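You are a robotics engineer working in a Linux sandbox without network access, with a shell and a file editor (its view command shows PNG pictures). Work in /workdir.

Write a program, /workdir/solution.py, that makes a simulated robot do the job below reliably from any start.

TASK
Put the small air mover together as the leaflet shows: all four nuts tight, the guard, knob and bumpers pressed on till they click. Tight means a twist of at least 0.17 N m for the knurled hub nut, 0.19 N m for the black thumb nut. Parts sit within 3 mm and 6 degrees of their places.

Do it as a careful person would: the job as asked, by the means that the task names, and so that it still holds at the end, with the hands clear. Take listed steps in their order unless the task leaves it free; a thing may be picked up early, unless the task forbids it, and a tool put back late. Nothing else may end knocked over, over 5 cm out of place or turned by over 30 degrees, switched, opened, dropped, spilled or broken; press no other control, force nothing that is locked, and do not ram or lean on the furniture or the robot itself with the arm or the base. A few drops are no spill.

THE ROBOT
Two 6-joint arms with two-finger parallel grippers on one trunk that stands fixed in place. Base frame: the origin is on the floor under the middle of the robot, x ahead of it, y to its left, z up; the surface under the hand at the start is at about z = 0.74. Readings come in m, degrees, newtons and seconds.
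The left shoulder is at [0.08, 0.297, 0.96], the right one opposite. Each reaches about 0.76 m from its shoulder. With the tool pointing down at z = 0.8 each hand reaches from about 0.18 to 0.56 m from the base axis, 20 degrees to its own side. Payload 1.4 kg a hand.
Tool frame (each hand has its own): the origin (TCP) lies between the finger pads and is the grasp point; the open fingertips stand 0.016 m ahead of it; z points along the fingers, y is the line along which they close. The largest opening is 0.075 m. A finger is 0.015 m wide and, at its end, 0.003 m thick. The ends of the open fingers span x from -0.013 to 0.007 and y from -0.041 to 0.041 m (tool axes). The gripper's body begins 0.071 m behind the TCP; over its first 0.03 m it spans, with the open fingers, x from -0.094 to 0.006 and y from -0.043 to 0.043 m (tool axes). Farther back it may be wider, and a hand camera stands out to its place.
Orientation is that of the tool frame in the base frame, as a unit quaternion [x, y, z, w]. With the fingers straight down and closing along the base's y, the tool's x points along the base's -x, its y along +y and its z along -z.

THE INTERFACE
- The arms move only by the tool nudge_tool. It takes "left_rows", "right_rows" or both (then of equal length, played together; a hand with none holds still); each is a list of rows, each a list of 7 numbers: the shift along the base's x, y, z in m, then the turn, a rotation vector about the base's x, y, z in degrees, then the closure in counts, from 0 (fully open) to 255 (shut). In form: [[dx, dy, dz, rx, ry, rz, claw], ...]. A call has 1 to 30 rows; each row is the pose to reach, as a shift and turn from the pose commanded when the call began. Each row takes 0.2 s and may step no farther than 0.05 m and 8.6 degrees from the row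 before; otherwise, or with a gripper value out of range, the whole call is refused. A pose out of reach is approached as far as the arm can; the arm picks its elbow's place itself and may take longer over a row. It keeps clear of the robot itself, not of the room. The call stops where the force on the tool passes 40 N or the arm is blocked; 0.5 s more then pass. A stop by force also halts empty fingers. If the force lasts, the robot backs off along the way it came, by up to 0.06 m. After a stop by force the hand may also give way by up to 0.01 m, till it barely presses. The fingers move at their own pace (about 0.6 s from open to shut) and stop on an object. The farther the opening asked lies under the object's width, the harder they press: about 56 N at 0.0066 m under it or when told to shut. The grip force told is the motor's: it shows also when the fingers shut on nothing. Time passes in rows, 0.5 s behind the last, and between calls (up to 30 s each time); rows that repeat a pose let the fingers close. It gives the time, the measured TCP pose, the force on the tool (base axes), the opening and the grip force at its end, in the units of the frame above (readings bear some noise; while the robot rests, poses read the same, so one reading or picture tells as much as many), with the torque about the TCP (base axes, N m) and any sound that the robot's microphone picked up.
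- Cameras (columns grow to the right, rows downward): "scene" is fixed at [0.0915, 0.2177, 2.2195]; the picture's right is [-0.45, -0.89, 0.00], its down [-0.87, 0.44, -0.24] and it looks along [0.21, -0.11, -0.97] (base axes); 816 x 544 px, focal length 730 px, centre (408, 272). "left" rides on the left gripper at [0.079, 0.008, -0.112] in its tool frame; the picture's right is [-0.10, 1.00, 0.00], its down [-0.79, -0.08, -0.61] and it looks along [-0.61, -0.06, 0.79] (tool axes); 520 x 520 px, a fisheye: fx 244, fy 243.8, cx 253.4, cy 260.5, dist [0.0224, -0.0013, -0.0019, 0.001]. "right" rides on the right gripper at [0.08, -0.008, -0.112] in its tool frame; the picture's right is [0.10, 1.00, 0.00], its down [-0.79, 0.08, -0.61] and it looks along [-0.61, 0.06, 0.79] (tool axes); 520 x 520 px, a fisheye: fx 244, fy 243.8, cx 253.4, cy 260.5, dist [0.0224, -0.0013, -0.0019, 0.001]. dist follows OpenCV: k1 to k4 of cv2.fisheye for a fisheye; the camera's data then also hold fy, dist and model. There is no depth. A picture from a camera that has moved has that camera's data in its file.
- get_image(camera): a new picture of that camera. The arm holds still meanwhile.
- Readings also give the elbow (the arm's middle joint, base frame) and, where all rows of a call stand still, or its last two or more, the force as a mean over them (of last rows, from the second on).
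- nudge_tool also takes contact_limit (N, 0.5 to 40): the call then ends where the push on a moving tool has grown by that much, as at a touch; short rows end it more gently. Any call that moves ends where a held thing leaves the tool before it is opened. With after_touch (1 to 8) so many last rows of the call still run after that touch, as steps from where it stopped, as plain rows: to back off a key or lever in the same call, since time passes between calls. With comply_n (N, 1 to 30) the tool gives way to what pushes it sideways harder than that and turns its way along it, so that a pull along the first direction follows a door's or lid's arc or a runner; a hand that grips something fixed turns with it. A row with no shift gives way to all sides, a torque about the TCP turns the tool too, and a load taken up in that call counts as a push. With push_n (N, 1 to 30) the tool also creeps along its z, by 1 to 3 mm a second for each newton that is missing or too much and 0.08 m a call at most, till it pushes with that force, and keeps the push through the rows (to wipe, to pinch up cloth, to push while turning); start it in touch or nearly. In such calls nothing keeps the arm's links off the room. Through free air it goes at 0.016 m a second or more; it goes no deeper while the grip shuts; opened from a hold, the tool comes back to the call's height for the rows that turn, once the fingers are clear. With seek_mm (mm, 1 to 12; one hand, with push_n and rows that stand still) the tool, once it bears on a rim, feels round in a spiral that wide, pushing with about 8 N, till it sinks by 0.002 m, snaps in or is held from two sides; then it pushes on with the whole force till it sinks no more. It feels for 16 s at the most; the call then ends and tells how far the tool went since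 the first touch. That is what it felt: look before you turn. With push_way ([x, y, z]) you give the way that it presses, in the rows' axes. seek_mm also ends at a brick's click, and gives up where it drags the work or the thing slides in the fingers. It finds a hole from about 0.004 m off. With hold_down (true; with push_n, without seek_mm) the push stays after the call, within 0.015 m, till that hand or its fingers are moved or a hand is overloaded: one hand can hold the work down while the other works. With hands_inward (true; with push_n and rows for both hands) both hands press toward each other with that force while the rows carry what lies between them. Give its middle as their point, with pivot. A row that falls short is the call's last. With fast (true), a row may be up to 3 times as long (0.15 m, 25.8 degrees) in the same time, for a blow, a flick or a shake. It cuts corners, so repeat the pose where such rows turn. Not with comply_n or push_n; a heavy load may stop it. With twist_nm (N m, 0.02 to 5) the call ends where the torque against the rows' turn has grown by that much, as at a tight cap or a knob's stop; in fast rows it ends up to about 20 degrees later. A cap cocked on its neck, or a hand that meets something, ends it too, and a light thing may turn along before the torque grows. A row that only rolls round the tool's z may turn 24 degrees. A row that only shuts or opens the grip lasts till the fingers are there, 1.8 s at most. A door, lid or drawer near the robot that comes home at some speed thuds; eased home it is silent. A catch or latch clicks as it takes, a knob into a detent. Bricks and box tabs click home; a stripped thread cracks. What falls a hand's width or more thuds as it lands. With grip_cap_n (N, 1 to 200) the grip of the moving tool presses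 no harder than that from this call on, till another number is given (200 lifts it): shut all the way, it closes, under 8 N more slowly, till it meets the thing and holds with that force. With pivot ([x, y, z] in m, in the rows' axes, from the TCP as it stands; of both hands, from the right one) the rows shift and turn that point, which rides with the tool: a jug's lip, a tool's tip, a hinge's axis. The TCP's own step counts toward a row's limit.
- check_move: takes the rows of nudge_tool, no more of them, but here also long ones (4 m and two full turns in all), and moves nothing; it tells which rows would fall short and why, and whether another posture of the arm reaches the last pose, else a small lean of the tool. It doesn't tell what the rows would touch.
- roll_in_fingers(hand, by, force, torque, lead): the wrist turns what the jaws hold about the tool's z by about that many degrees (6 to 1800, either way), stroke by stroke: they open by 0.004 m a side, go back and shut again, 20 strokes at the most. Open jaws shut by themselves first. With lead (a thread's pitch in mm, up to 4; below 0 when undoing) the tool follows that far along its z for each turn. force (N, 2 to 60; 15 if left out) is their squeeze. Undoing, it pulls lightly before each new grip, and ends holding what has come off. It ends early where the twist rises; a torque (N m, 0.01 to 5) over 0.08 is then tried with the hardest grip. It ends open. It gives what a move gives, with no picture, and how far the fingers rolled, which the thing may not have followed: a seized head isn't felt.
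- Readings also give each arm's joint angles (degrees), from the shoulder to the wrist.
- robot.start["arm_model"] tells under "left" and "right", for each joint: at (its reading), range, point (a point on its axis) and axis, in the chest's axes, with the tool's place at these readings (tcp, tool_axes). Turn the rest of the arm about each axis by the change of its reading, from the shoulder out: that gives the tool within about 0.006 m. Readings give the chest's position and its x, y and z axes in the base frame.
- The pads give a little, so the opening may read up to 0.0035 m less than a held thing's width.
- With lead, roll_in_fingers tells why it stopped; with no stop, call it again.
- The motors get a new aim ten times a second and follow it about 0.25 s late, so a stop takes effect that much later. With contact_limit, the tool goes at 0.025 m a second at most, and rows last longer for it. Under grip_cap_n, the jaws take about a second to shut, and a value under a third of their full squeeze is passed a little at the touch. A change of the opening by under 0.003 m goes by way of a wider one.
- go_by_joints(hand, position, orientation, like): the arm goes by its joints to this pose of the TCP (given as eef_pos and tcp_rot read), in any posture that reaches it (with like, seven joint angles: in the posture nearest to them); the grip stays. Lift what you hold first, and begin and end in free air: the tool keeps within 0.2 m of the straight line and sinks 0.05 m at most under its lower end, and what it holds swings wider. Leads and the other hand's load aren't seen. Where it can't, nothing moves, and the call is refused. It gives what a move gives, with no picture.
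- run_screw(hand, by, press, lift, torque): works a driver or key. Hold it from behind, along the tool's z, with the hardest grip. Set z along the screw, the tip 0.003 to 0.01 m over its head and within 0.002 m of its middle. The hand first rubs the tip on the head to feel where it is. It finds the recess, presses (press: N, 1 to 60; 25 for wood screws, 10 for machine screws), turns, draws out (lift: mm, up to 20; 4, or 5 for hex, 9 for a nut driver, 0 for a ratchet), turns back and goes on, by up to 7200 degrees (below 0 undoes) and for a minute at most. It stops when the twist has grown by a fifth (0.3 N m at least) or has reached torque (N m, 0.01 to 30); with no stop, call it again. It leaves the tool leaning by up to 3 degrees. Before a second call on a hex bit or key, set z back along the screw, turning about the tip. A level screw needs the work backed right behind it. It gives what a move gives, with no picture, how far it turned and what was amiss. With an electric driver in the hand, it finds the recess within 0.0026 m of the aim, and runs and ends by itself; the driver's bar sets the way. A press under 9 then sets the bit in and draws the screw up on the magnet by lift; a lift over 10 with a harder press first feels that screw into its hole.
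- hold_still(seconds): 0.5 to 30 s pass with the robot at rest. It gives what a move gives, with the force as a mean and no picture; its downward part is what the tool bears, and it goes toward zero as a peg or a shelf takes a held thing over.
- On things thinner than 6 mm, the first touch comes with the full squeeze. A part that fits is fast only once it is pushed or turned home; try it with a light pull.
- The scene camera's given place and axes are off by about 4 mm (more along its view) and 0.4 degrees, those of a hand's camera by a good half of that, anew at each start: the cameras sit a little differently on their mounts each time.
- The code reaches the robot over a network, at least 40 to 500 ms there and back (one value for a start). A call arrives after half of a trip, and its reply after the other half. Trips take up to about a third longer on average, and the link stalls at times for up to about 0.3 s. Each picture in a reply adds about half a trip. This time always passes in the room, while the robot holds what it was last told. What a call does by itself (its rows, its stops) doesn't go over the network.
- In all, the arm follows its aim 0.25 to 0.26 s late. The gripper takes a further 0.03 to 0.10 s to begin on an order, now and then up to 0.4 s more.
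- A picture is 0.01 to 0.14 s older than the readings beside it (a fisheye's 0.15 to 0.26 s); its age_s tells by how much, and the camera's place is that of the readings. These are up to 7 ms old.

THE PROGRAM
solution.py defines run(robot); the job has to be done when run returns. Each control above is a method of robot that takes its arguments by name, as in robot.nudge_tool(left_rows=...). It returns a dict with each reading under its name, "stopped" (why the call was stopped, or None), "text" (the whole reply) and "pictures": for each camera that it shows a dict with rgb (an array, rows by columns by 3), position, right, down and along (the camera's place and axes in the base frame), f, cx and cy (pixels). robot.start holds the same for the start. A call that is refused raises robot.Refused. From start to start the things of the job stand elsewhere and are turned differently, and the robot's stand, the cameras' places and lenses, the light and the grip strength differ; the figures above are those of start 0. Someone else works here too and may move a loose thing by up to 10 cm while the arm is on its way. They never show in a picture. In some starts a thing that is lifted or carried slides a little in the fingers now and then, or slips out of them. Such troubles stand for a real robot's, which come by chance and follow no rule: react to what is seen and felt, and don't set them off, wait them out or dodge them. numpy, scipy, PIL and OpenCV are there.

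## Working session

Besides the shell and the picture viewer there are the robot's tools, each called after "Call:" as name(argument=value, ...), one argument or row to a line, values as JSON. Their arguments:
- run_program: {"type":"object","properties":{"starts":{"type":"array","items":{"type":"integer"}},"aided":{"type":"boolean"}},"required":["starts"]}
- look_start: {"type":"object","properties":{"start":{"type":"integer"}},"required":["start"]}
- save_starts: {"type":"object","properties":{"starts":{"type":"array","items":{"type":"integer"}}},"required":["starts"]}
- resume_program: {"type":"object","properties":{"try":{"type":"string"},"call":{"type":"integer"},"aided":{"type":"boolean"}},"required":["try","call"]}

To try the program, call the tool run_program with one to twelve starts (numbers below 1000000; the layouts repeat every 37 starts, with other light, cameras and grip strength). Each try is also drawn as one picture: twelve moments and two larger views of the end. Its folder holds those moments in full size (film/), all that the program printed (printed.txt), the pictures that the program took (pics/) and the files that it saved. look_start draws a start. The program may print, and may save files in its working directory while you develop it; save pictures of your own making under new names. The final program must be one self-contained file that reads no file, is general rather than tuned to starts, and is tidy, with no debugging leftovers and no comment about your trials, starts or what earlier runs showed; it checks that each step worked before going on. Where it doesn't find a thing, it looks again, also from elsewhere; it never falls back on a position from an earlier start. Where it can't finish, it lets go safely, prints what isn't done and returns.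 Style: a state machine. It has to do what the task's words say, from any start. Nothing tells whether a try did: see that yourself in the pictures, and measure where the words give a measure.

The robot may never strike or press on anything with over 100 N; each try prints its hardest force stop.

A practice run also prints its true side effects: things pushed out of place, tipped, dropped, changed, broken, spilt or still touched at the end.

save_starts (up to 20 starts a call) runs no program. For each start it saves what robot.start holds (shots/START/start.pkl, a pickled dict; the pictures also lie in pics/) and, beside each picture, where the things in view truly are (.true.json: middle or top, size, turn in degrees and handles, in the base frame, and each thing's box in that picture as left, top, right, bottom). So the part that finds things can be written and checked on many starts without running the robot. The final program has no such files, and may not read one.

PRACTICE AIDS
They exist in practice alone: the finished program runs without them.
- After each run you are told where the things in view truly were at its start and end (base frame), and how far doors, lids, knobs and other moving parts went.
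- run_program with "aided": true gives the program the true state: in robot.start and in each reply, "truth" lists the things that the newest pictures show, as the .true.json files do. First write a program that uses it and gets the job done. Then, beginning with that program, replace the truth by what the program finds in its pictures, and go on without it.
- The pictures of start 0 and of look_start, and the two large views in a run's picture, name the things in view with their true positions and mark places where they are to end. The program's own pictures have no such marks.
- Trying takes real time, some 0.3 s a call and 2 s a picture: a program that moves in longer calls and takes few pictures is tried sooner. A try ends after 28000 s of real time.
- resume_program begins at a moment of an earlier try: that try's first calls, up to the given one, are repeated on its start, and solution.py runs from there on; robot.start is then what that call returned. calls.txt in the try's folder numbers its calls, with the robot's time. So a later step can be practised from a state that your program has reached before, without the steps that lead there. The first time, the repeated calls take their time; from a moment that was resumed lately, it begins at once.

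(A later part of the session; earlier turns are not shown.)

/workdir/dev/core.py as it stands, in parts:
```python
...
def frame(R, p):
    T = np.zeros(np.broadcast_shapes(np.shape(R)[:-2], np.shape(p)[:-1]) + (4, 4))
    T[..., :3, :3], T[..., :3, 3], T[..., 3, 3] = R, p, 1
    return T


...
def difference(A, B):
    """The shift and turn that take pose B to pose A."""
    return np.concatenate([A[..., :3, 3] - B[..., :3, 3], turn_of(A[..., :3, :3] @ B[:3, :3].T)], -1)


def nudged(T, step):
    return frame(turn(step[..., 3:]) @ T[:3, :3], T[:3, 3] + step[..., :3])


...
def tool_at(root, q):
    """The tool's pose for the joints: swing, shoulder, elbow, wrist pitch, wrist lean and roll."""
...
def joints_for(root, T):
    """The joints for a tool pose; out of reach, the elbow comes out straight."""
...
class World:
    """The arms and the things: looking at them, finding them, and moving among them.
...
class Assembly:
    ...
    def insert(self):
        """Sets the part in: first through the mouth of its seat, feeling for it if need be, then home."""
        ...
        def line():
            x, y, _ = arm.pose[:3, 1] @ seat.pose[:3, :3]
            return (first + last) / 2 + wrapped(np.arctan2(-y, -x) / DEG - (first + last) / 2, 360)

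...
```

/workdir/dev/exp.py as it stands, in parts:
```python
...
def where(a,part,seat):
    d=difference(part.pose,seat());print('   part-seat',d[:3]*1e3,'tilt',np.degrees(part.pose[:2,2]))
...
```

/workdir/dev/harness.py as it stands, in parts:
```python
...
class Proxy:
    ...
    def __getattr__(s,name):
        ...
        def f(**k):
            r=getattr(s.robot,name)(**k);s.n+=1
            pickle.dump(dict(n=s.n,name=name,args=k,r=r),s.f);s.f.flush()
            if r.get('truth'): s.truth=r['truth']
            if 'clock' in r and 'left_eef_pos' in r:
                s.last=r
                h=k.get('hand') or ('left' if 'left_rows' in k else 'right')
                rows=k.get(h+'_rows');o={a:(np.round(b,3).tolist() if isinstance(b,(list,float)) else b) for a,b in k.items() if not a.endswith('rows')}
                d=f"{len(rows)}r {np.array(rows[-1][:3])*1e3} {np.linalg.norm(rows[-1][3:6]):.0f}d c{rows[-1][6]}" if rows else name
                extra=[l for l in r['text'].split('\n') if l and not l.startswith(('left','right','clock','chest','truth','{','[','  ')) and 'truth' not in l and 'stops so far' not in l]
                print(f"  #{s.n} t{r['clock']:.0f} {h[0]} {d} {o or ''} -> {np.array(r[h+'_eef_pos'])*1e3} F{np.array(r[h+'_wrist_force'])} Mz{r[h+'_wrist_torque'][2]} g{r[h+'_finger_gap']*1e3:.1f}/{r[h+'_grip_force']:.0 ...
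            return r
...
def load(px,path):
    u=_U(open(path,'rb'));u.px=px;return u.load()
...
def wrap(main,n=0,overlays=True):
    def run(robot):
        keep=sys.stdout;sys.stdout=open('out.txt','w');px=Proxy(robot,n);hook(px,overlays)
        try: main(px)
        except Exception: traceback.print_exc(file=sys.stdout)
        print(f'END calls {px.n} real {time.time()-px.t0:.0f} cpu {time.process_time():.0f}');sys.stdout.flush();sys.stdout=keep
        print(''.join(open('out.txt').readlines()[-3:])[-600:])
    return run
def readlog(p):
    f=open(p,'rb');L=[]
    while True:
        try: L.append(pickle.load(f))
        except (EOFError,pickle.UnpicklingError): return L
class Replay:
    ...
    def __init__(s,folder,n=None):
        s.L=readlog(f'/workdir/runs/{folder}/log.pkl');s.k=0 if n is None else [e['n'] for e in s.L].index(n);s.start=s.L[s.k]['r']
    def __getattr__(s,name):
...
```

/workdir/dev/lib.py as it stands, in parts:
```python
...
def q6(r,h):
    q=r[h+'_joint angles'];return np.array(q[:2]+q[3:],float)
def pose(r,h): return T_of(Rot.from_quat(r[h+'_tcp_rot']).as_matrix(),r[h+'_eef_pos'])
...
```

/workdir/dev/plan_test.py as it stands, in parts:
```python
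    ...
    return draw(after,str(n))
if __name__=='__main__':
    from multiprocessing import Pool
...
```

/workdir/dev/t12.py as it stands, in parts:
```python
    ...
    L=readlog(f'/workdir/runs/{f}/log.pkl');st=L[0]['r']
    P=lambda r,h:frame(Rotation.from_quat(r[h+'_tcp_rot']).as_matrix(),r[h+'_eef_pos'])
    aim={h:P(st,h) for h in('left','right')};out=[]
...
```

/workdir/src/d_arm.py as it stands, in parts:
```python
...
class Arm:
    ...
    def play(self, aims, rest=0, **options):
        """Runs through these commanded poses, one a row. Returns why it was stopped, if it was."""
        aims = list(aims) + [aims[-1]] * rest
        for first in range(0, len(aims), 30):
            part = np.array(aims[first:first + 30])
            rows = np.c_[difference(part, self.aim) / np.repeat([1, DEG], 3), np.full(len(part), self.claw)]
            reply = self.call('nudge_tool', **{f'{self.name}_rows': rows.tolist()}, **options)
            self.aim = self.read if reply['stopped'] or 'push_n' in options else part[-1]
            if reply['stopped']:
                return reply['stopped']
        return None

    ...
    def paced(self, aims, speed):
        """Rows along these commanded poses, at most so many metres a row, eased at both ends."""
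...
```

```bash
cd /workdir/dev; cat > fr.py <<'E'
import sys,pickle,numpy as np
from harness import *
from scipy.spatial.transform import Rotation as Ro
def pose(r,h): return C.frame(Ro.from_quat(r[h+'_tcp_rot']).as_matrix(),r[h+'_eef_pos'])
def jac(root,q): return C.difference(C.tool_at(root,q+1e-5*np.eye(6)),C.tool_at(root,q)).T/1e-5
def extract(folder):
    L=readlog(f'/workdir/runs/{folder}/log.pkl');out=[]
    aim={h:pose(L[0]['r'],h) for h in('left','right')};read=dict(aim);epoch={'left':0,'right':0}
    for e in L[1:]:
        if e['name']!='nudge_tool': continue
        a,r=e['args'],e['r'];h='left' if 'left_rows' in a else 'right';root=np.array([.06,.3*(1 if h=='left' else -1),.96])
        rows=np.array(a[h+'_rows']);aims=np.array([C.nudged(aim[h],x[:6]*np.repeat([1,C.DEG],3)) for x in rows])
        T=pose(r,h);q=C.joints_for(root,T);J=jac(root,q);w=np.r_[r[h+'_wrist_force'],r[h+'_wrist_torque']]
        out.append(dict(f=folder,n=e['n'],h=h,q=q,q0=C.joints_for(root,read[h]),qa=C.joints_for(root,aims),qa0=C.joints_for(root,aim[h]),tau=J.T@w,w=w,J=J,T=T,aim=aims[-1],stop=r['stopped'],opt={k:v for k,v in a.items() if not k.endswith('rows')},epoch=epoch[h],gap=r[h+'_finger_gap'],gf=r[h+'_grip_force'],qj=r[h+'_joint angles'],t=r['clock'],text=r['text']))
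        if r['stopped'] or 'push_n' in a: aim[h]=T;epoch[h]+=1
        else: aim[h]=aims[-1]
        read[h]=T
    return out
if __name__=='__main__':
    D=sum([extract(f'015_start{s}') for s in(0,1,2,3,4,5,7,8,9,10,12,14)],[])
    pickle.dump(D,open('/workdir/tmp/fr.pkl','wb'));print(len(D));print(D[5]['text'][:1500])
E
export OMP_NUM_THREADS=1 OPENBLAS_NUM_THREADS=1; python fr.py; python -c "import matplotlib; print(matplotlib.__version__)"
```

```text
2443
clock: 34.1
left_eef_pos: [0.362, 0.5026, 0.9222]
left_tcp_rot: [-0.303, 0.949, 0.025, 0.084]
left_wrist_force: [-3.1, -2.4, -0.8]
left_mean force: [-3.39, -2.12, -1.27]
left_wrist_torque: [0.03, -0.03, -0.03]
left_finger_gap: 0.0749
left_grip_force: 0.0
left_joint angles: [-34.0, 21.2, 0.0, 91.6, 57.1, 90.1, 1.4]
left_elbow: [0.1557, 0.3635, 1.2075]
right_eef_pos: [0.2659, -0.4706, 0.9599]
right_tcp_rot: [0.344, 0.935, -0.031, 0.078]
right_wrist_force: [0.0, -0.5, 0.0]
right_mean force: [0.21, -0.28, 0.01]
right_wrist_torque: [-0.01, 0.04, -0.06]
right_finger_gap: 0.0749
right_grip_force: 0.1
right_joint angles: [-39.6, -0.2, 0.0, 108.4, 62.1, 90.3, 0.8]
right_elbow: [0.0769, -0.3115, 1.2252]
left joints allow a turn about the tool's z of: [120.0, -120.0]
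chest position: [0.0001, -0.0, 0.9601]
chest axes: [[1.0, 0.0, 0.0], [0.0, 1.0, 0.0], [0.0, 0.0, 1.0]]Traceback (most recent call last):
  File "<string>", line 1, in <module>
    import matplotlib; print(matplotlib.__version__)
    ^^^^^^^^^^^^^^^^^
ModuleNotFoundError: No module named 'matplotlib'
```

```bash
cd /workdir/dev; cat > plt.py <<'E'
import numpy as np,cv2
COL=[(200,60,0),(0,0,220),(0,150,0),(200,0,200),(0,140,220),(90,90,90),(160,160,0),(0,0,0),(120,0,60),(60,120,180),(255,120,120),(100,200,100)]
def panel(x,y,c=None,title='',W=420,H=320,xl=None,yl=None,line=False):
    x,y=np.asarray(x,float),np.asarray(y,float);im=np.full((H,W,3),255,np.uint8)
    lim=lambda v:(np.percentile(v,.5)-.05*np.ptp(np.percentile(v,[.5,99.5]))-1e-9,np.percentile(v,99.5)+.05*np.ptp(np.percentile(v,[.5,99.5]))+1e-9)
    xl=xl or lim(x);yl=yl or lim(y)
    X=lambda v:(40+(v-xl[0])/(xl[1]-xl[0])*(W-45));Y=lambda v:(H-20-(v-yl[0])/(yl[1]-yl[0])*(H-40))
    def ticks(l):
        s=10**np.floor(np.log10((l[1]-l[0])/3));s*=[k for k in(1,2,5,10) if (l[1]-l[0])/(s*k)<8][0];return np.arange(np.ceil(l[0]/s),np.floor(l[1]/s)+1)*s
    for t in ticks(xl): cv2.line(im,(int(X(t)),20),(int(X(t)),H-20),(150,)*3 if abs(t)<1e-9 else (225,)*3);cv2.putText(im,f'{t:.3g}',(int(X(t))-10,H-6),0,.36,(0,0,0))
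    for t in ticks(yl): cv2.line(im,(40,int(Y(t))),(W-5,int(Y(t))),(150,)*3 if abs(t)<1e-9 else (225,)*3);cv2.putText(im,f'{t:.3g}',(2,int(Y(t))+4),0,.36,(0,0,0))
    c=np.zeros(len(x),int) if c is None else np.asarray(c,int)
    for k,(a,b,cc) in enumerate(zip(x,y,c)):
        if np.isfinite(a+b):
            p=(int(np.clip(X(a),-9,W+9)),int(np.clip(Y(b),-9,H+9)));cv2.circle(im,p,1+line,COL[cc%12],-1)
            if line and k and c[k-1]==cc: cv2.line(im,last,p,COL[cc%12])
            last=p
    cv2.putText(im,title,(45,14),0,.45,(0,0,0));return im
def save(ps,cols=3,path='/workdir/v/a.png'):
    ps=list(ps)+[ps[0]*0+255]*(-len(ps)%cols);cv2.imwrite(path,np.vstack([np.hstack(ps[i:i+cols]) for i in range(0,len(ps),cols)]))
E
cat > t20.py <<'E'
import pickle,numpy as np,plt
D=pickle.load(open('/workdir/tmp/fr.pkl','rb'))
fs=sorted({d['f'] for d in D})
S=[d for d in D if not d['stop'] and d['epoch']==0 and d['T'][2,3]>0.87 and not d['opt']]
print(len(S))
e=np.degrees([d['qa'][-1]-d['q'] for d in S]);tau=np.array([d['tau'] for d in S]);c=[fs.index(d['f']) for d in S]
plt.save([plt.panel(e[:,i],tau[:,i],c,f'joint {i}: tau vs aim-read deg') for i in range(6)])
E
python t20.py
```

```text
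362
```

View /workdir/v/a.png

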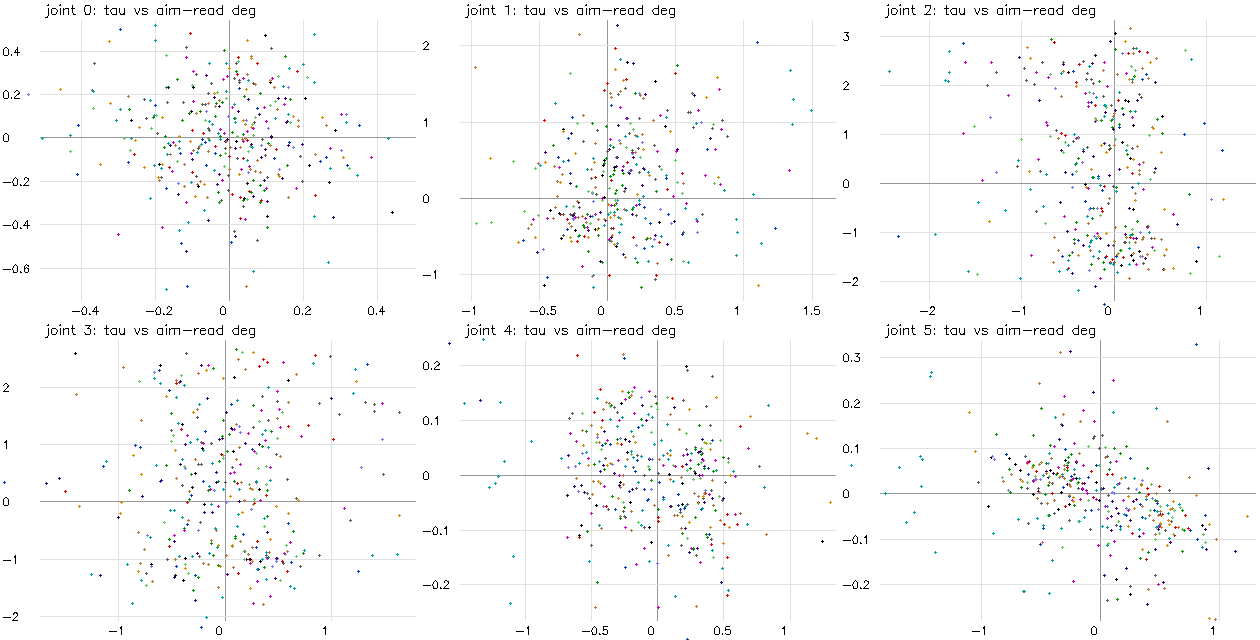

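```bash
cd /workdir/dev; cat > t21.py <<'E'
import pickle,numpy as np,sys
import core as C
np.set_printoptions(precision=2,suppress=True,linewidth=220,sign=' ',floatmode='fixed')
D=pickle.load(open('/workdir/tmp/fr.pkl','rb'))
f=lambda v,p=2:' '.join(f'{x:{p+3+(p==1)}.{p}f}' for x in v)
for d in D:
    if d['f']==sys.argv[1] and int(sys.argv[2])<=d['n']<=int(sys.argv[3]):
        print(d['n'],f"{len(d['qa']):2d}",'dA',f(np.degrees(d['qa'][-1]-d['qa0'])),'| e',f(np.degrees(d['qa'][-1]-d['q'])),'| exyz',f((d['aim'][:3,3]-d['T'][:3,3])*1e3,1),'| F',f(d['w'][:3],1),'M',f(d['w'][3:]),list(d['opt']))
E
python t21.py 015_start3 183 222; python t21.py 015_start10 150 170
```

```text
183  2 dA -0.01 -0.28  0.73 -0.45  0.00  0.01 | e  0.11 -0.55  0.03 -0.21 -0.44 -0.30 | exyz   2.5  -0.8   2.2 | F   1.8   1.5  -1.1 M  0.02  0.03  0.00 []
184  1 dA  0.00  0.00  0.00  0.00  0.00  0.00 | e  0.08 -0.61  0.05 -0.19 -0.19 -0.18 | exyz   2.5  -0.3   2.4 | F  -2.0   0.3   0.5 M  0.03  0.03 -0.01 ['grip_cap_n']
185  4 dA  0.00 -5.11 -1.49  6.59  0.00  0.00 | e  0.06 -0.89  0.05  0.90 -0.14 -0.06 | exyz  -1.5   0.1   3.5 | F   0.6  -0.3  -3.4 M -0.01 -0.05 -0.03 []
186 12 dA 24.98 34.06 -77.04 41.77  3.77 18.31 | e  0.04 -0.18  0.65 -0.54  0.20  0.57 | exyz  -0.5   0.4  -1.5 | F  -0.9   0.2   1.8 M -0.05  0.07 -0.04 []
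188  4 dA  0.26  3.96 -2.76  2.39 -0.54 -0.13 | e -0.03 -0.33  0.59  0.23 -0.09  0.46 | exyz  -2.6  -1.9   0.1 | F  -7.9  -3.5  -0.3 M -0.01 -0.06 -0.01 []
189  4 dA -0.15 -0.64  2.55 -1.91  0.02  0.15 | e -0.13 -0.43  0.28 -0.65  0.01  0.57 | exyz   2.6  -0.6   2.1 | F   6.9   1.6   3.2 M  0.05  0.05 -0.04 []
191  3 dA  0.20  1.35 -4.88  3.55 -0.49 -0.14 | e -0.04  0.25 -0.66  1.01 -0.43  0.40 | exyz  -1.0  -2.3   1.0 | F  -7.6  -2.8  -1.3 M  0.04 -0.05 -0.04 []
192  5 dA -0.03 -1.10  4.07 -2.97  0.00  0.03 | e -0.02 -0.28 -0.29 -0.35 -0.27  0.37 | exyz   3.6   0.1   3.4 | F   7.7   3.5   1.4 M -0.01  0.04 -0.03 []
194  3 dA  0.15  2.10 -6.35  4.78 -0.37 -0.11 | e  0.03  0.16 -0.11  0.80 -0.38  0.21 | exyz  -2.7  -2.0  -0.7 | F  -8.6  -2.7  -1.0 M  0.08 -0.05 -0.02 []
195  5 dA  0.06 -2.00  6.32 -4.33 -0.01 -0.05 | e  0.04 -0.50  0.20 -0.83 -0.38  0.14 | exyz   3.6   0.4   2.9 | F   7.9   1.8  -0.6 M  0.02  0.06 -0.01 []
197  3 dA  0.14  2.02 -6.48  4.46 -0.22 -0.11 | e  0.03  0.00 -0.07  0.67 -0.38  0.11 | exyz  -2.0  -1.8   0.4 | F  -8.8  -3.7  -1.4 M  0.03 -0.03  0.01 []
198  5 dA -0.03 -1.90  5.88 -3.98  0.00  0.03 | e  0.11 -0.59  0.08 -0.74 -0.49  0.09 | exyz   3.9   0.8   4.2 | F   8.6   4.3  -0.8 M  0.00  0.05 -0.01 []
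200  4 dA -0.05  2.26 -2.83  0.57  0.01  0.05 | e  0.07  0.11  0.11  0.02 -0.30  0.20 | exyz  -0.6  -0.7  -1.3 | F  -1.1  -0.7   0.8 M  0.00  0.00  0.01 []
201  2 dA  0.00  0.00  0.00  0.00  0.00  0.00 | e  0.36 -0.87  0.22 -0.13 -0.46  1.71 | exyz   1.3   0.8   6.0 | F  -4.0   0.8   7.8 M  0.01 -0.17 -0.16 ['push_n', 'seek_mm', 'push_way']
203  2 dA  0.00  0.02  0.09 -0.11  0.00  0.00 | e -0.02 -0.35  0.73 -0.62  0.09  0.12 | exyz  -0.1   0.0  -0.4 | F  -2.1  -0.6  10.3 M  0.06 -0.22 -0.03 []
205  5 dA  0.00 -0.58 -3.41  3.99  0.00  0.00 | e -0.04 -1.22  0.36  1.64  0.23  0.13 | exyz  -6.0  -1.9   8.5 | F  -4.2  -1.7  -1.5 M  0.05 -0.01 -0.03 []
206  7 dA  1.76  1.93 -6.08  7.81  0.30 23.91 | e  0.15 -0.53 -0.09  1.93  0.52  0.20 | exyz  -7.3   0.0   5.0 | F  -8.4  -3.3  -2.2 M  0.00 -0.03 -0.03 []
208  3 dA  0.51  1.32 -1.04  1.91  0.13 -0.48 | e  0.13 -0.65  0.12  1.95  0.67 -0.19 | exyz  -8.2   0.1   5.4 | F  -7.7  -2.3  -0.8 M  0.00 -0.10 -0.01 []
209  4 dA  0.03 -0.40  2.48 -2.08 -0.00 -0.03 | e  0.23 -0.83 -0.47  1.56  0.62 -0.24 | exyz  -4.1   2.4   8.8 | F   2.5   0.4  -1.4 M -0.03  0.03 -0.02 []
211  3 dA  0.05  0.82 -4.62  3.02 -0.11 -0.05 | e  0.24 -0.08 -1.06  2.80  0.50 -0.31 | exyz  -8.2   0.6   5.9 | F  -9.3  -3.4  -2.0 M  0.01 -0.10  0.00 []
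212  5 dA -0.05 -2.17  6.53 -4.36  0.00  0.05 | e  0.20 -1.04 -0.16  1.37  0.47 -0.26 | exyz  -4.1   1.7   9.2 | F   9.4   4.0  -0.4 M -0.03  0.07  0.03 []
214  3 dA -0.04  1.85 -6.16  4.28 -0.05  0.04 | e  0.17 -0.30 -0.38  2.32  0.45 -0.25 | exyz  -8.3  -0.2   4.7 | F  -8.9  -3.4  -1.1 M  0.00 -0.02 -0.04 []
215  5 dA -0.03 -2.03  6.66 -4.63  0.00  0.03 | e  0.18 -0.96 -0.44  1.56  0.53 -0.24 | exyz  -3.8   1.9   9.8 | F  10.0   3.3  -0.8 M -0.04  0.05  0.02 []
217  3 dA -0.04  2.31 -7.38  5.13 -0.05  0.04 | e  0.18  0.05 -1.23  2.98  0.39 -0.15 | exyz  -8.1  -0.3   5.6 | F  -9.1  -3.8  -0.4 M -0.03 -0.06  0.01 []
218  5 dA -0.03 -2.37  7.23 -4.86  0.00  0.03 | e  0.09 -1.13 -0.07  1.39  0.49  0.00 | exyz  -4.0   0.7   9.5 | F   9.5   3.5  -0.3 M -0.06  0.02  0.00 []
220  4 dA -0.08  1.93 -2.27  0.35  0.00  0.08 | e  0.16 -0.32 -0.14  1.81  0.54  0.02 | exyz  -7.0   0.4   3.7 | F  -5.3  -1.3  -0.2 M -0.01 -0.06 -0.01 []
221  2 dA  0.00  0.00  0.00  0.00  0.00  0.00 | e -0.15  1.88 -5.96  6.15  1.08  0.05 | exyz  -3.4   0.7  11.2 | F   4.8   3.6  12.5 M  0.13 -0.05 -0.02 ['push_n', 'seek_mm', 'push_way']
150  4 dA  0.24  1.56  0.44 -2.03 -0.14 -0.19 | e  0.07  0.41 -0.28 -0.10  0.00 -0.55 | exyz   0.3   1.1  -2.3 | F  -2.5  -0.2   2.2 M -0.05  0.10 -0.06 []
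152  1 dA  0.00  0.00  0.00  0.00  0.00  0.00 | e -0.06  0.40 -0.35  0.11  0.08 -0.43 | exyz   0.1  -0.1  -2.1 | F  -6.7  -1.4   1.6 M  0.00  0.00  0.01 ['grip_cap_n']
153  4 dA  0.00 -2.70 -0.79  3.49  0.00  0.00 | e -0.07 -0.41 -0.29  1.01  0.07 -0.43 | exyz  -1.0  -0.3   3.9 | F  -0.2   0.1  -3.0 M  0.04 -0.05  0.00 []
154 20 dA -45.65  2.64 -13.92 14.00 -27.04 -35.77 | e -0.18  0.66 -0.90  1.20 -0.26 -1.17 | exyz  -2.6  -0.3  -3.3 | F  -3.6   3.5   1.1 M  0.01 -0.02  0.08 []
156  4 dA -0.03  1.34  1.28 -2.43 -0.51  0.40 | e -0.04  0.65 -0.84  0.06 -0.73 -0.84 | exyz   0.3  -2.9  -1.2 | F  -3.6   1.8   1.9 M  0.09  0.01  0.03 []
157  4 dA -0.08  1.37 -1.23 -0.16  0.04  0.07 | e -0.08  0.78 -1.21  0.41 -0.58 -0.70 | exyz   0.3  -2.9  -1.0 | F  -5.9   4.8   1.0 M  0.08  0.03  0.06 []
159  3 dA  0.11 -1.45  1.48 -1.32 -0.78  0.44 | e -0.15 -0.26 -0.21 -0.20 -0.52 -0.36 | exyz  -0.1  -3.6   4.6 | F   8.4  -7.6  -2.3 M  0.08  0.03  0.05 []
160  3 dA -0.16 -0.28  1.15 -0.92  0.09  0.14 | e -0.09 -0.10 -0.50  0.06 -0.41 -0.31 | exyz   0.6  -3.0   4.2 | F   8.0  -5.1  -1.3 M  0.03  0.03  0.03 []
162  3 dA  0.18 -0.70 -0.48  0.59 -0.26 -0.04 | e -0.05 -0.22 -0.39  0.41 -0.54 -0.20 | exyz  -0.7  -1.9   4.2 | F   6.8  -5.4  -2.3 M  0.05  0.02  0.04 []
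163  5 dA -0.05 -0.36  2.70 -2.35  0.03  0.05 | e  0.01  0.11 -0.85  0.32 -0.57 -0.28 | exyz   1.1  -2.7   3.8 | F   6.5  -5.5  -1.3 M  0.11  0.06  0.01 []
165  3 dA  0.17  0.82 -3.57  2.95 -0.18 -0.08 | e -0.09  0.55 -0.67  1.39 -0.49 -0.32 | exyz  -4.1   0.7  -3.9 | F  -8.0   5.5   1.1 M -0.02 -0.11  0.04 []
166  6 dA -0.06 -1.28  6.45 -5.19  0.04  0.05 | e -0.05  0.29 -0.08 -0.20  0.01 -0.47 | exyz   0.2  -0.5  -2.1 | F   3.6  -2.4   6.3 M  0.15 -0.02  0.02 []
168  5 dA  0.23  2.61 -2.98  0.44 -0.14 -0.20 | e -0.08  1.13 -0.26 -0.43  0.67 -0.70 | exyz   1.0   1.1  -9.5 | F  -2.0   2.8  10.6 M  0.18  0.06 -0.01 []
169  2 dA  0.00  0.00  0.00  0.00  0.00  0.00 | e -0.23  5.15 -10.85 11.18  0.98 -0.41 | exyz   0.6   0.3  -9.0 | F   0.8  -0.8  12.2 M  0.08  0.02  0.09 ['push_n', 'seek_mm', 'push_way']
```

```bash
cd /workdir/dev; cat > t22.py <<'E'
import pickle,numpy as np,plt,re,core as C
D=pickle.load(open('/workdir/tmp/fr.pkl','rb'))
fs=sorted({d['f'] for d in D})
st={}
for f in fs:
    for l in open(f'/workdir/runs/{f}/out.txt'):
        m=re.match(r'@ (\d+)-(\d+) \S+ \S+ (?:hub nut|\S+) ([A-Z]+)',l)
        if m:
            for n in range(int(m[1])+1,int(m[2])+1): st[f,n]=m[3]
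for d in D: d['st']=st.get((d['f'],d['n']))
pickle.dump(D,open('/workdir/tmp/fr.pkl','wb'))
X=[];
for a,b in zip(D,D[1:]):
    if a['f']==b['f'] and a['h']==b['h'] and b['st']=='ALIGN' and not a['stop'] and not b['stop']:
        ea,eb=a['qa'][-1]-a['q'],b['qa'][-1]-b['q'];mv=b['qa'][-1]-b['qa0']
        pa=np.r_[[a['qa0']],a['qa']];d=np.diff(pa,axis=0)
        last=np.array([ (d[np.flatnonzero(abs(d[:,i])>1e-3)[-3:],i].sum()) for i in range(6)])
        X.append((np.degrees(mv),np.degrees(eb-ea),np.degrees(last),fs.index(b['f'])))
mv,de,last,c=[np.array(x) for x in zip(*X)]
print(len(mv))
cl=lambda i:np.where(abs(last[:,i])<1,5,np.where(np.sign(last[:,i])==np.sign(mv[:,i]),0,1))
plt.save([plt.panel(mv[:,i],de[:,i],cl(i),f'j{i}: de vs daim (red reverse, blue same)',xl=(-1.5,1.5) if i in(0,4,5) else (-7,7)) for i in range(6)])
E
python t22.py
```

```text
302
```

View /workdir/v/a.png

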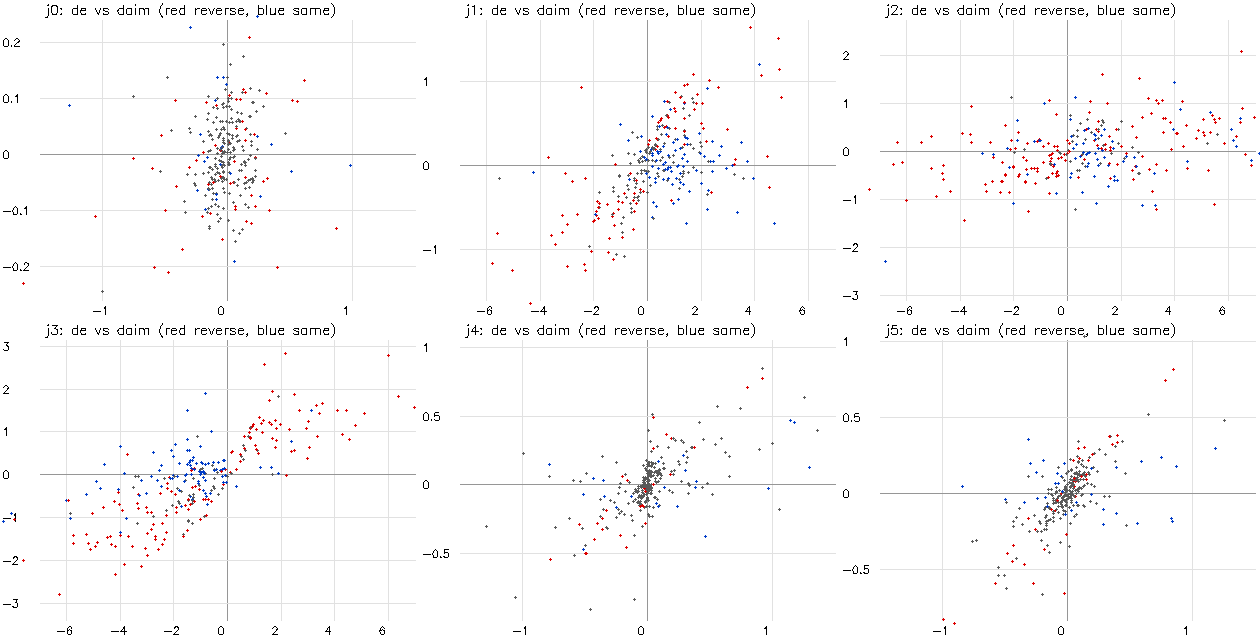

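```bash
cd /workdir/dev; cat > t23.py <<'E'
import pickle,numpy as np,plt,re,core as C
np.set_printoptions(precision=3,suppress=True,linewidth=200)
D=pickle.load(open('/workdir/tmp/fr.pkl','rb'))
for f in('015_start3','015_start10','015_start1'):
  for h in('left','right'):
    S=[d for d in D if d['f']==f and d['h']==h]
    q=np.degrees([d['q'] for d in S]);qj=np.array([d['qj'] for d in S])[:,[0,1,3,4,5,6]]
    s=np.sign([np.corrcoef(q[:,i],qj[:,i])[0,1] for i in range(6)]);r=q-s*qj
    print(f,h,len(S),s,np.median(r,0),r.std(0))
d=D[50];print(d['qj'],np.degrees(d['q']))
E
python t23.py; python - <<'E'
import pickle
s=pickle.load(open('/workdir/shots/0/start.pkl','rb'))
print(s.keys());print(s['arm_model']['left'])
E
```

```text
015_start3 left 55 [-1.  1.  1.  1.  1.  1.] [ -0.006   0.001  -0.027   0.024 -89.993   0.011] [0.033 0.065 0.113 0.093 0.058 0.055]
015_start3 right 151 [ 1.  1.  1.  1. -1. -1.] [ 0.004 -0.     0.001 -0.006 89.999  0.003] [0.034 0.068 0.111 0.094 0.055 0.055]
015_start10 left 71 [-1.  1.  1.  1.  1.  1.] [ -0.004   0.013  -0.024   0.019 -90.001  -0.003] [0.034 0.058 0.109 0.101 0.052 0.055]
015_start10 right 64 [ 1.  1.  1.  1. -1. -1.] [ 0.     0.002 -0.009  0.007 89.999  0.011] [0.037 0.059 0.097 0.086 0.064 0.055]
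015_start1 left 72 [-1.  1.  1.  1.  1.  1.] [  0.006  -0.017   0.018  -0.027 -90.015  -0.002] [0.04  0.08  0.151 0.108 0.052 0.055]
015_start1 right 246 [ 1.  1.  1.  1. -1. -1.] [ 0.006  0.    -0.006 -0.004 90.002  0.001] [0.034 0.072 0.126 0.109 0.057 0.063]
[58.3, 46.9, 0.0, 87.7, 35.6, 81.1, -42.3] [58.329 46.857 87.758 35.529  8.96  42.334]
dict_keys(['stopped', 'text', 'clock', 'left_eef_pos', 'left_tcp_rot', 'left_wrist_force', 'left_wrist_torque', 'left_finger_gap', 'left_grip_force', 'left_joint angles', 'left_elbow', 'right_eef_pos', 'right_tcp_rot', 'right_wrist_force', 'right_wrist_torque', 'right_finger_gap', 'right_grip_force', 'right_joint angles', 'right_elbow', 'chest position', 'chest axes', 'pictures', 'arm_model'])
{'at': [8.42, 3.04, 0.0, 104.09, 72.52, 90.31, 8.0], 'range': [[-148.0, 173.0], [-88.0, 118.0], [0.0, 0.0], [2.0, 175.0], [-88.0, 88.0], [2.0, 178.0], [-118.0, 118.0]], 'point': [[0.06, 0.3, -0.0409], [0.0798, 0.297, 0.0], [0.0798, 0.297, 0.0], [0.0936, 0.295, 0.2636], [0.3427, 0.2581, 0.2488], [0.3822, 0.2523, 0.175], [0.3434, 0.2582, 0.1395]], 'axis': [[0.0, 0.0, -1.0], [0.1465, 0.9892, 0.0], [0.0, 0.0, 0.0], [0.1465, 0.9892, 0.0], [0.1465, 0.9892, 0.0], [0.9892, -0.1465, 0.0061], [-0.0068, -0.0045, 1.0]], 'slides': [False, False, False, False, False, False, False], 'tcp': [0.3003, 0.2591, 0.0082], 'tool_axes': [[-1.0, 0.0074, -0.0068], [0.0074, 1.0, 0.0045], [0.0068, 0.0045, -1.0]]}
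```

```bash
cd /workdir/dev; cat > t24.py <<'E'
import pickle,numpy as np,plt,re,core as C
np.set_printoptions(precision=2,suppress=True,linewidth=200)
D=pickle.load(open('/workdir/tmp/fr.pkl','rb'))
fs=sorted({d['f'] for d in D})
ps=[]
for i in (1,2,3,4):
  X=[]
  for d in D:
    if d['epoch'] or d['stop'] or d['st'] not in('ALIGN','SURVEY','REACH','CARRY','SEARCH'): continue
    pa=np.degrees(np.r_[[d['qa0']],d['qa']])[:,i];df=np.diff(pa);k=np.flatnonzero(abs(df)>1e-3)
    if not len(k): continue
    s=np.sign(df[k[-1]]);j=k[-1]
    while j>=0 and df[j]*s>=0: j-=1
    run=abs(pa[-1]-pa[j+1]);rest=len(df)-1-k[-1]
    if run>(2 if i!=4 else 1.2): X.append((s,np.degrees(d['qa'][-1]-d['q'])[i],abs(df[k[-1]]),rest,np.hypot(*(d['T'][:2,3]-[.06,.3*(1 if d['h']=='left' else -1)])),np.degrees(np.arccos(-d['T'][2,2])),fs.index(d['f']),run))
  X=np.array(X);c=(X[:,0]>0)*1+2*(X[:,3]==0)
  ps+=[plt.panel(X[:,4],X[:,1],c,f'j{i} e vs reach',W=400,H=250),plt.panel(X[:,2],X[:,1],c,f'j{i} e vs last step',W=400,H=250),plt.panel(X[:,6]+.3*(X[:,0]>0),X[:,1],c,f'j{i} e vs start',W=400,H=250)]
plt.save(ps)
E
python t24.py
```

```text
(no output)
```

View /workdir/v/a.png

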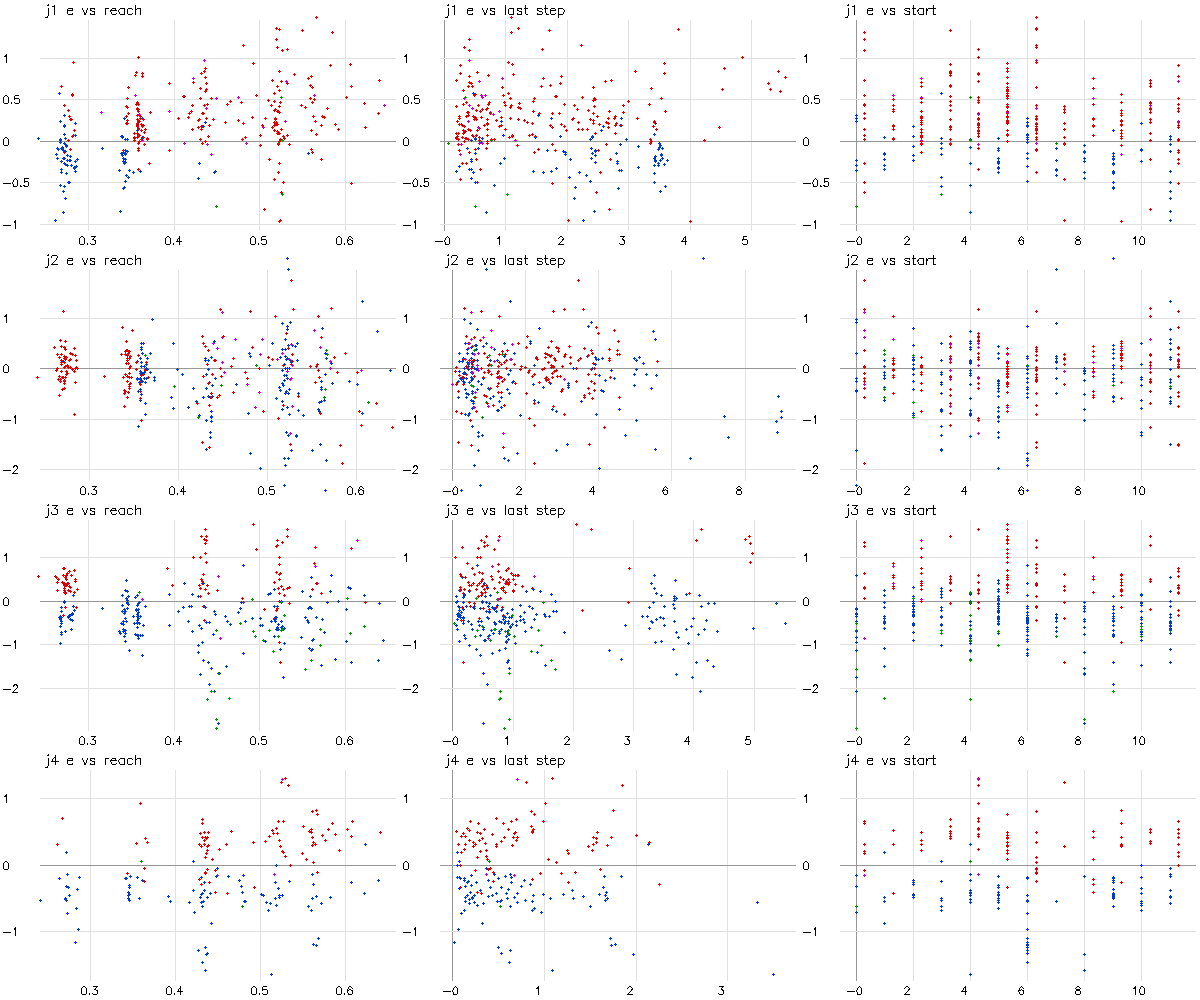

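```bash
cd /workdir; cat > solution.py <<'E'
import sys;sys.path.insert(0,'/workdir/dev')
from harness import *
def main(px):
    W=C.World(px);arm=W.arms[1];rng=np.random.default_rng(1)
    for post in [(0,0.54,0.93,22,0),(0,0.40,0.93,0,20)]:
        g=arm.post(*post);q=C.joints_for(arm.root,g);q0=C.joints_for(arm.root,arm.aim)
        arm.play(arm.paced(C.tool_at(arm.root,q0+np.linspace(0,1,10)[1:,None]*(q-q0)),.03),3)
        s=np.ones(6);x=np.zeros(6)
        for k in range(55):
            s=np.where((rng.random(6)<.3)|(s*x>3),-s,s);d=s*rng.choice([.15,.3,.6,1,2],6)*[.5,1,1,1,1,1]
            n=[1,1,3][k%3]
            arm.play(C.tool_at(arm.root,q+np.radians(x+d*np.arange(1,n+1)[:,None]/n)),0);x=x+d
            arm.play([arm.aim])
run=wrap(main,0,False)
E
```

```text
(no output)
```

Call:
run_program(
  starts=[1,3,10,12],
)

```text
start 1: the program ran to its end; ended at 203 s after 222 calls; force stops 0; side effects: none; picture: runs/016_start1/film.png
truly, at the start (base frame, m): lower fan shell middle [0.385, -0.078, 0.792], turned -89.0 degrees; rubber motor mount middle [0.308, 0.101, 0.747], turned -76.0 degrees; rubber motor mount middle [0.271, 0.29, 0.747], turned -141.0 degrees; rubber motor mount middle [0.353, 0.097, 0.747], turned -170.0 degrees; fan motor middle [0.307, -0.321, 0.771], turned -140.0 degrees; white impeller middle [0.521, -0.322, 0.754], turned -103.0 degrees; green capacitor middle [0.352, -0.43, 0.763], turned 79.0 degrees; snout grille middle [0.535, -0.435, 0.784], turned -90.0 degrees; upper fan shell middle [0.476, 0.237, 0.771], turned -90.0 degrees; knurled hub nut middle [0.403, -0.288, 0.747], turned -176.0 degrees; inlet guard middle [0.392, -0.547, 0.753], turned -70.0 degrees; yellow speed knob middle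 [0.541, 0.059, 0.749], turned -60.0 degrees; black thumb nut middle [0.3, 0.181, 0.748], turned -179.0 degrees; black thumb nut middle [0.593, 0.074, 0.748], turned 66.0 degrees; black thumb nut middle [0.437, 0.084, 0.748], turned -37.0 degrees; rubber bumper middle [0.243, 0.154, 0.749], turned -41.0 degrees
truly, at the end (base frame, m): lower fan shell middle [0.385, -0.078, 0.792], turned -89.0 degrees; rubber motor mount middle [0.308, 0.101, 0.747], turned -76.0 degrees; rubber motor mount middle [0.271, 0.29, 0.747], turned -141.0 degrees; rubber motor mount middle [0.353, 0.097, 0.747], turned -170.0 degrees; fan motor middle [0.307, -0.321, 0.771], turned -140.0 degrees; white impeller middle [0.521, -0.322, 0.754], turned -103.0 degrees; green capacitor middle [0.352, -0.43, 0.763], turned 79.0 degrees; snout grille middle [0.535, -0.435, 0.784], turned -90.0 degrees; upper fan shell middle [0.476, 0.237, 0.771], turned -90.0 degrees; knurled hub nut middle [0.403, -0.288, 0.747], turned -176.0 degrees; inlet guard middle [0.392, -0.547, 0.753], turned -70.0 degrees; yellow speed knob middle [0.541, 0.059, 0.749], turned -60.0 degrees; black thumb nut middle [0.3, 0.181, 0.748], turned -179.0 degrees; black thumb nut middle [0.593, 0.074, 0.748], turned 66.0 degrees; black thumb nut middle [0.437, 0.084, 0.748], turned -37.0 degrees; rubber bumper middle [0.243, 0.154, 0.749], turned -41.0 degrees
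  #221 t202 r 1r [ 0.5   2.18 -8.42] 1d c0.0  -> [ 471.5 -278.5  957.9] F[ 0.5 -0.4  1.5] Mz-0.02 g75.1/0  
  #222 t203 r 1r [0. 0. 0.] 0d c0.0  -> [ 472.4 -278.7  957.6] F[1.4 0.7 1.8] Mz0.0 g75.1/0  
END calls 222 real 227 cpu 2

start 3: the program ran to its end; ended at 199 s after 222 calls; force stops 0; side effects: none; picture: runs/016_start3/film.png
truly, at the start (base frame, m): lower fan shell middle [0.533, -0.123, 0.792], turned 88.0 degrees; rubber motor mount middle [0.54, 0.242, 0.747], turned 80.0 degrees; rubber motor mount middle [0.363, -0.094, 0.747], turned -58.0 degrees; rubber motor mount middle [0.301, -0.057, 0.747], turned -155.0 degrees; fan motor middle [0.325, -0.522, 0.771], turned -55.0 degrees; white impeller middle [0.431, -0.33, 0.754], turned 86.0 degrees; green capacitor middle [0.318, -0.391, 0.763], turned -68.0 degrees; snout grille middle [0.585, -0.485, 0.784], turned -90.0 degrees; upper fan shell middle [0.707, 0.205, 0.771], turned -3.0 degrees; knurled hub nut middle [0.318, -0.323, 0.747], turned -12.0 degrees; inlet guard middle [0.492, -0.568, 0.753], turned 81.0 degrees; yellow speed knob middle [0.372, -0.173, 0.749], turned -139.0 degrees; black thumb nut middle [0.446, 0.271, 0.748], turned 121.0 degrees; black thumb nut middle [0.351, 0.028, 0.748], turned -84.0 degrees; black thumb nut middle [0.479, 0.093, 0.748], turned 58.0 degrees; rubber bumper middle [0.36, 0.096, 0.749], turned -7.0 degrees
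truly, at the end (base frame, m): lower fan shell middle [0.533, -0.123, 0.792], turned 88.0 degrees; rubber motor mount middle [0.54, 0.242, 0.747], turned 80.0 degrees; rubber motor mount middle [0.363, -0.094, 0.747], turned -58.0 degrees; rubber motor mount middle [0.301, -0.057, 0.747], turned -155.0 degrees; fan motor middle [0.325, -0.522, 0.771], turned -55.0 degrees; white impeller middle [0.431, -0.33, 0.754], turned 86.0 degrees; green capacitor middle [0.318, -0.391, 0.763], turned -68.0 degrees; snout grille middle [0.585, -0.485, 0.784], turned -90.0 degrees; upper fan shell middle [0.707, 0.205, 0.771], turned -3.0 degrees; knurled hub nut middle [0.318, -0.323, 0.747], turned -12.0 degrees; inlet guard middle [0.492, -0.568, 0.753], turned 81.0 degrees; yellow speed knob middle [0.372, -0.173, 0.749], turned -139.0 degrees; black thumb nut middle [0.446, 0.271, 0.748], turned 121.0 degrees; black thumb nut middle [0.351, 0.028, 0.748], turned -84.0 degrees; black thumb nut middle [0.479, 0.093, 0.748], turned 58.0 degrees; rubber bumper middle [0.36, 0.096, 0.749], turned -7.0 degrees
  #221 t198 r 1r [ 0.5   2.18 -8.42] 1d c0.0  -> [ 471.9 -278.2  958.1] F[ 0.9 -1.1  1.3] Mz0.0 g75.1/0  
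  #222 t199 r 1r [0. 0. 0.] 0d c0.0  -> [ 472.5 -278.1  957.7] F[ 0.7 -0.8  1.6] Mz-0.01 g75.1/0  
END calls 222 real 226 cpu 2

start 10: the program ran to its end; ended at 239 s after 222 calls; force stops 0; side effects: none; picture: runs/016_start10/film.png
truly, at the start (base frame, m): lower fan shell middle [0.645, -0.118, 0.792], turned 178.0 degrees; rubber motor mount middle [0.461, 0.35, 0.747], turned -100.0 degrees; rubber motor mount middle [0.655, 0.366, 0.747], turned 138.0 degrees; rubber motor mount middle [0.44, 0.061, 0.747], turned 72.0 degrees; fan motor middle [0.487, -0.318, 0.771], turned 86.0 degrees; white impeller middle [0.631, -0.351, 0.754], turned -179.0 degrees; green capacitor middle [0.519, -0.424, 0.763], turned -64.0 degrees; snout grille middle [0.685, -0.435, 0.784], turned -90.0 degrees; upper fan shell middle [0.673, 0.21, 0.771], turned -173.0 degrees; knurled hub nut middle [0.48, -0.103, 0.747], turned 96.0 degrees; inlet guard middle [0.476, -0.563, 0.753], turned -80.0 degrees; yellow speed knob middle [0.582, 0.052, 0.749], turned -175.0 degrees; black thumb nut middle [0.467, 0.267, 0.748], turned -176.0 degrees; black thumb nut middle [0.397, -0.1, 0.748], turned -125.0 degrees; black thumb nut middle [0.441, 0.447, 0.748], turned -133.0 degrees; rubber bumper middle [0.502, 0.446, 0.749], turned 50.0 degrees
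truly, at the end (base frame, m): lower fan shell middle [0.645, -0.118, 0.792], turned 178.0 degrees; rubber motor mount middle [0.461, 0.35, 0.747], turned -100.0 degrees; rubber motor mount middle [0.655, 0.366, 0.747], turned 138.0 degrees; rubber motor mount middle [0.44, 0.061, 0.747], turned 72.0 degrees; fan motor middle [0.487, -0.318, 0.771], turned 86.0 degrees; white impeller middle [0.631, -0.351, 0.754], turned -179.0 degrees; green capacitor middle [0.519, -0.424, 0.763], turned -64.0 degrees; snout grille middle [0.685, -0.435, 0.784], turned -90.0 degrees; upper fan shell middle [0.673, 0.21, 0.771], turned -173.0 degrees; knurled hub nut middle [0.48, -0.103, 0.747], turned 96.0 degrees; inlet guard middle [0.476, -0.563, 0.753], turned -80.0 degrees; yellow speed knob middle [0.582, 0.052, 0.749], turned -175.0 degrees; black thumb nut middle [0.467, 0.267, 0.748], turned -176.0 degrees; black thumb nut middle [0.397, -0.1, 0.748], turned -125.0 degrees; black thumb nut middle [0.441, 0.447, 0.748], turned -133.0 degrees; rubber bumper middle [0.502, 0.446, 0.749], turned 50.0 degrees
  #221 t238 r 1r [ 0.5   2.18 -8.42] 1d c0.0  -> [ 472.8 -280.3  957.3] F[-7.1  0.8 -1.3] Mz0.0 g75.2/0  
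  #222 t239 r 1r [0. 0. 0.] 0d c0.0  -> [ 473.3 -279.9  957.1] F[-6.3  0.2 -1.6] Mz-0.06 g75.2/0  
END calls 222 real 256 cpu 2

start 12: the program ran to its end; ended at 233 s after 222 calls; force stops 0; side effects: none; picture: runs/016_start12/film.png
truly, at the start (base frame, m): lower fan shell middle [0.589, -0.16, 0.792], turned 72.0 degrees; rubber motor mount middle [0.431, 0.219, 0.747], turned -163.0 degrees; rubber motor mount middle [0.481, 0.2, 0.747], turned 26.0 degrees; rubber motor mount middle [0.486, 0.094, 0.747], turned -89.0 degrees; fan motor middle [0.469, -0.398, 0.771], turned 0.0 degrees; white impeller middle [0.651, -0.41, 0.754], turned -23.0 degrees; green capacitor middle [0.399, -0.313, 0.763], turned 67.0 degrees; snout grille middle [0.685, -0.535, 0.784], turned -90.0 degrees; upper fan shell middle [0.726, 0.192, 0.771], turned 17.0 degrees; knurled hub nut middle [0.421, -0.578, 0.747], turned 110.0 degrees; inlet guard middle [0.565, -0.592, 0.753], turned 60.0 degrees; yellow speed knob middle [0.415, -0.224, 0.749], turned 93.0 degrees; black thumb nut middle [0.401, 0.096, 0.748], turned 16.0 degrees; black thumb nut middle [0.539, 0.274, 0.748], turned 75.0 degrees; black thumb nut middle [0.379, -0.119, 0.748], turned -69.0 degrees; rubber bumper middle [0.604, 0.03, 0.749], turned 25.0 degrees
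truly, at the end (base frame, m): lower fan shell middle [0.589, -0.16, 0.792], turned 72.0 degrees; rubber motor mount middle [0.431, 0.219, 0.747], turned -163.0 degrees; rubber motor mount middle [0.481, 0.2, 0.747], turned 26.0 degrees; rubber motor mount middle [0.486, 0.094, 0.747], turned -89.0 degrees; fan motor middle [0.469, -0.398, 0.771], turned 0.0 degrees; white impeller middle [0.651, -0.41, 0.754], turned -23.0 degrees; green capacitor middle [0.399, -0.313, 0.763], turned 67.0 degrees; snout grille middle [0.685, -0.535, 0.784], turned -90.0 degrees; upper fan shell middle [0.726, 0.192, 0.771], turned 17.0 degrees; knurled hub nut middle [0.421, -0.578, 0.747], turned 110.0 degrees; inlet guard middle [0.565, -0.592, 0.753], turned 60.0 degrees; yellow speed knob middle [0.415, -0.224, 0.749], turned 93.0 degrees; black thumb nut middle [0.401, 0.096, 0.748], turned 16.0 degrees; black thumb nut middle [0.539, 0.274, 0.748], turned 75.0 degrees; black thumb nut middle [0.379, -0.119, 0.748], turned -69.0 degrees; rubber bumper middle [0.604, 0.03, 0.749], turned 25.0 degrees
  #221 t232 r 1r [ 0.5   2.18 -8.42] 1d c0.0  -> [ 471.7 -279.4  958.4] F[-2.1 -0.3  1.1] Mz-0.05 g75.0/0  
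  #222 t233 r 1r [0. 0. 0.] 0d c0.0  -> [ 472.1 -279.7  957.5] F[-3.6  1.  -0.9] Mz-0.03 g75.0/0  
END calls 222 real 253 cpu 2
```

```bash
cd /workdir/dev; cat > t25.py <<'E'
import pickle,numpy as np,plt,core as C,fr
ps=[]
for s in (1,10):
    D=fr.extract(f'016_start{s}')[1:111]
    a=np.degrees([d['qa'][-1] for d in D]);q=np.degrees([d['q'] for d in D]);c=np.arange(len(D))%2
    for i in(0,1,2,3,4,5):
        ps.append(plt.panel(a[1::2,i],(a-q)[1::2,i],None,f's{s} j{i} settled e vs aim',W=400,H=250,line=True))
plt.save(ps)
E
python t25.py
```

```text
(no output)
```

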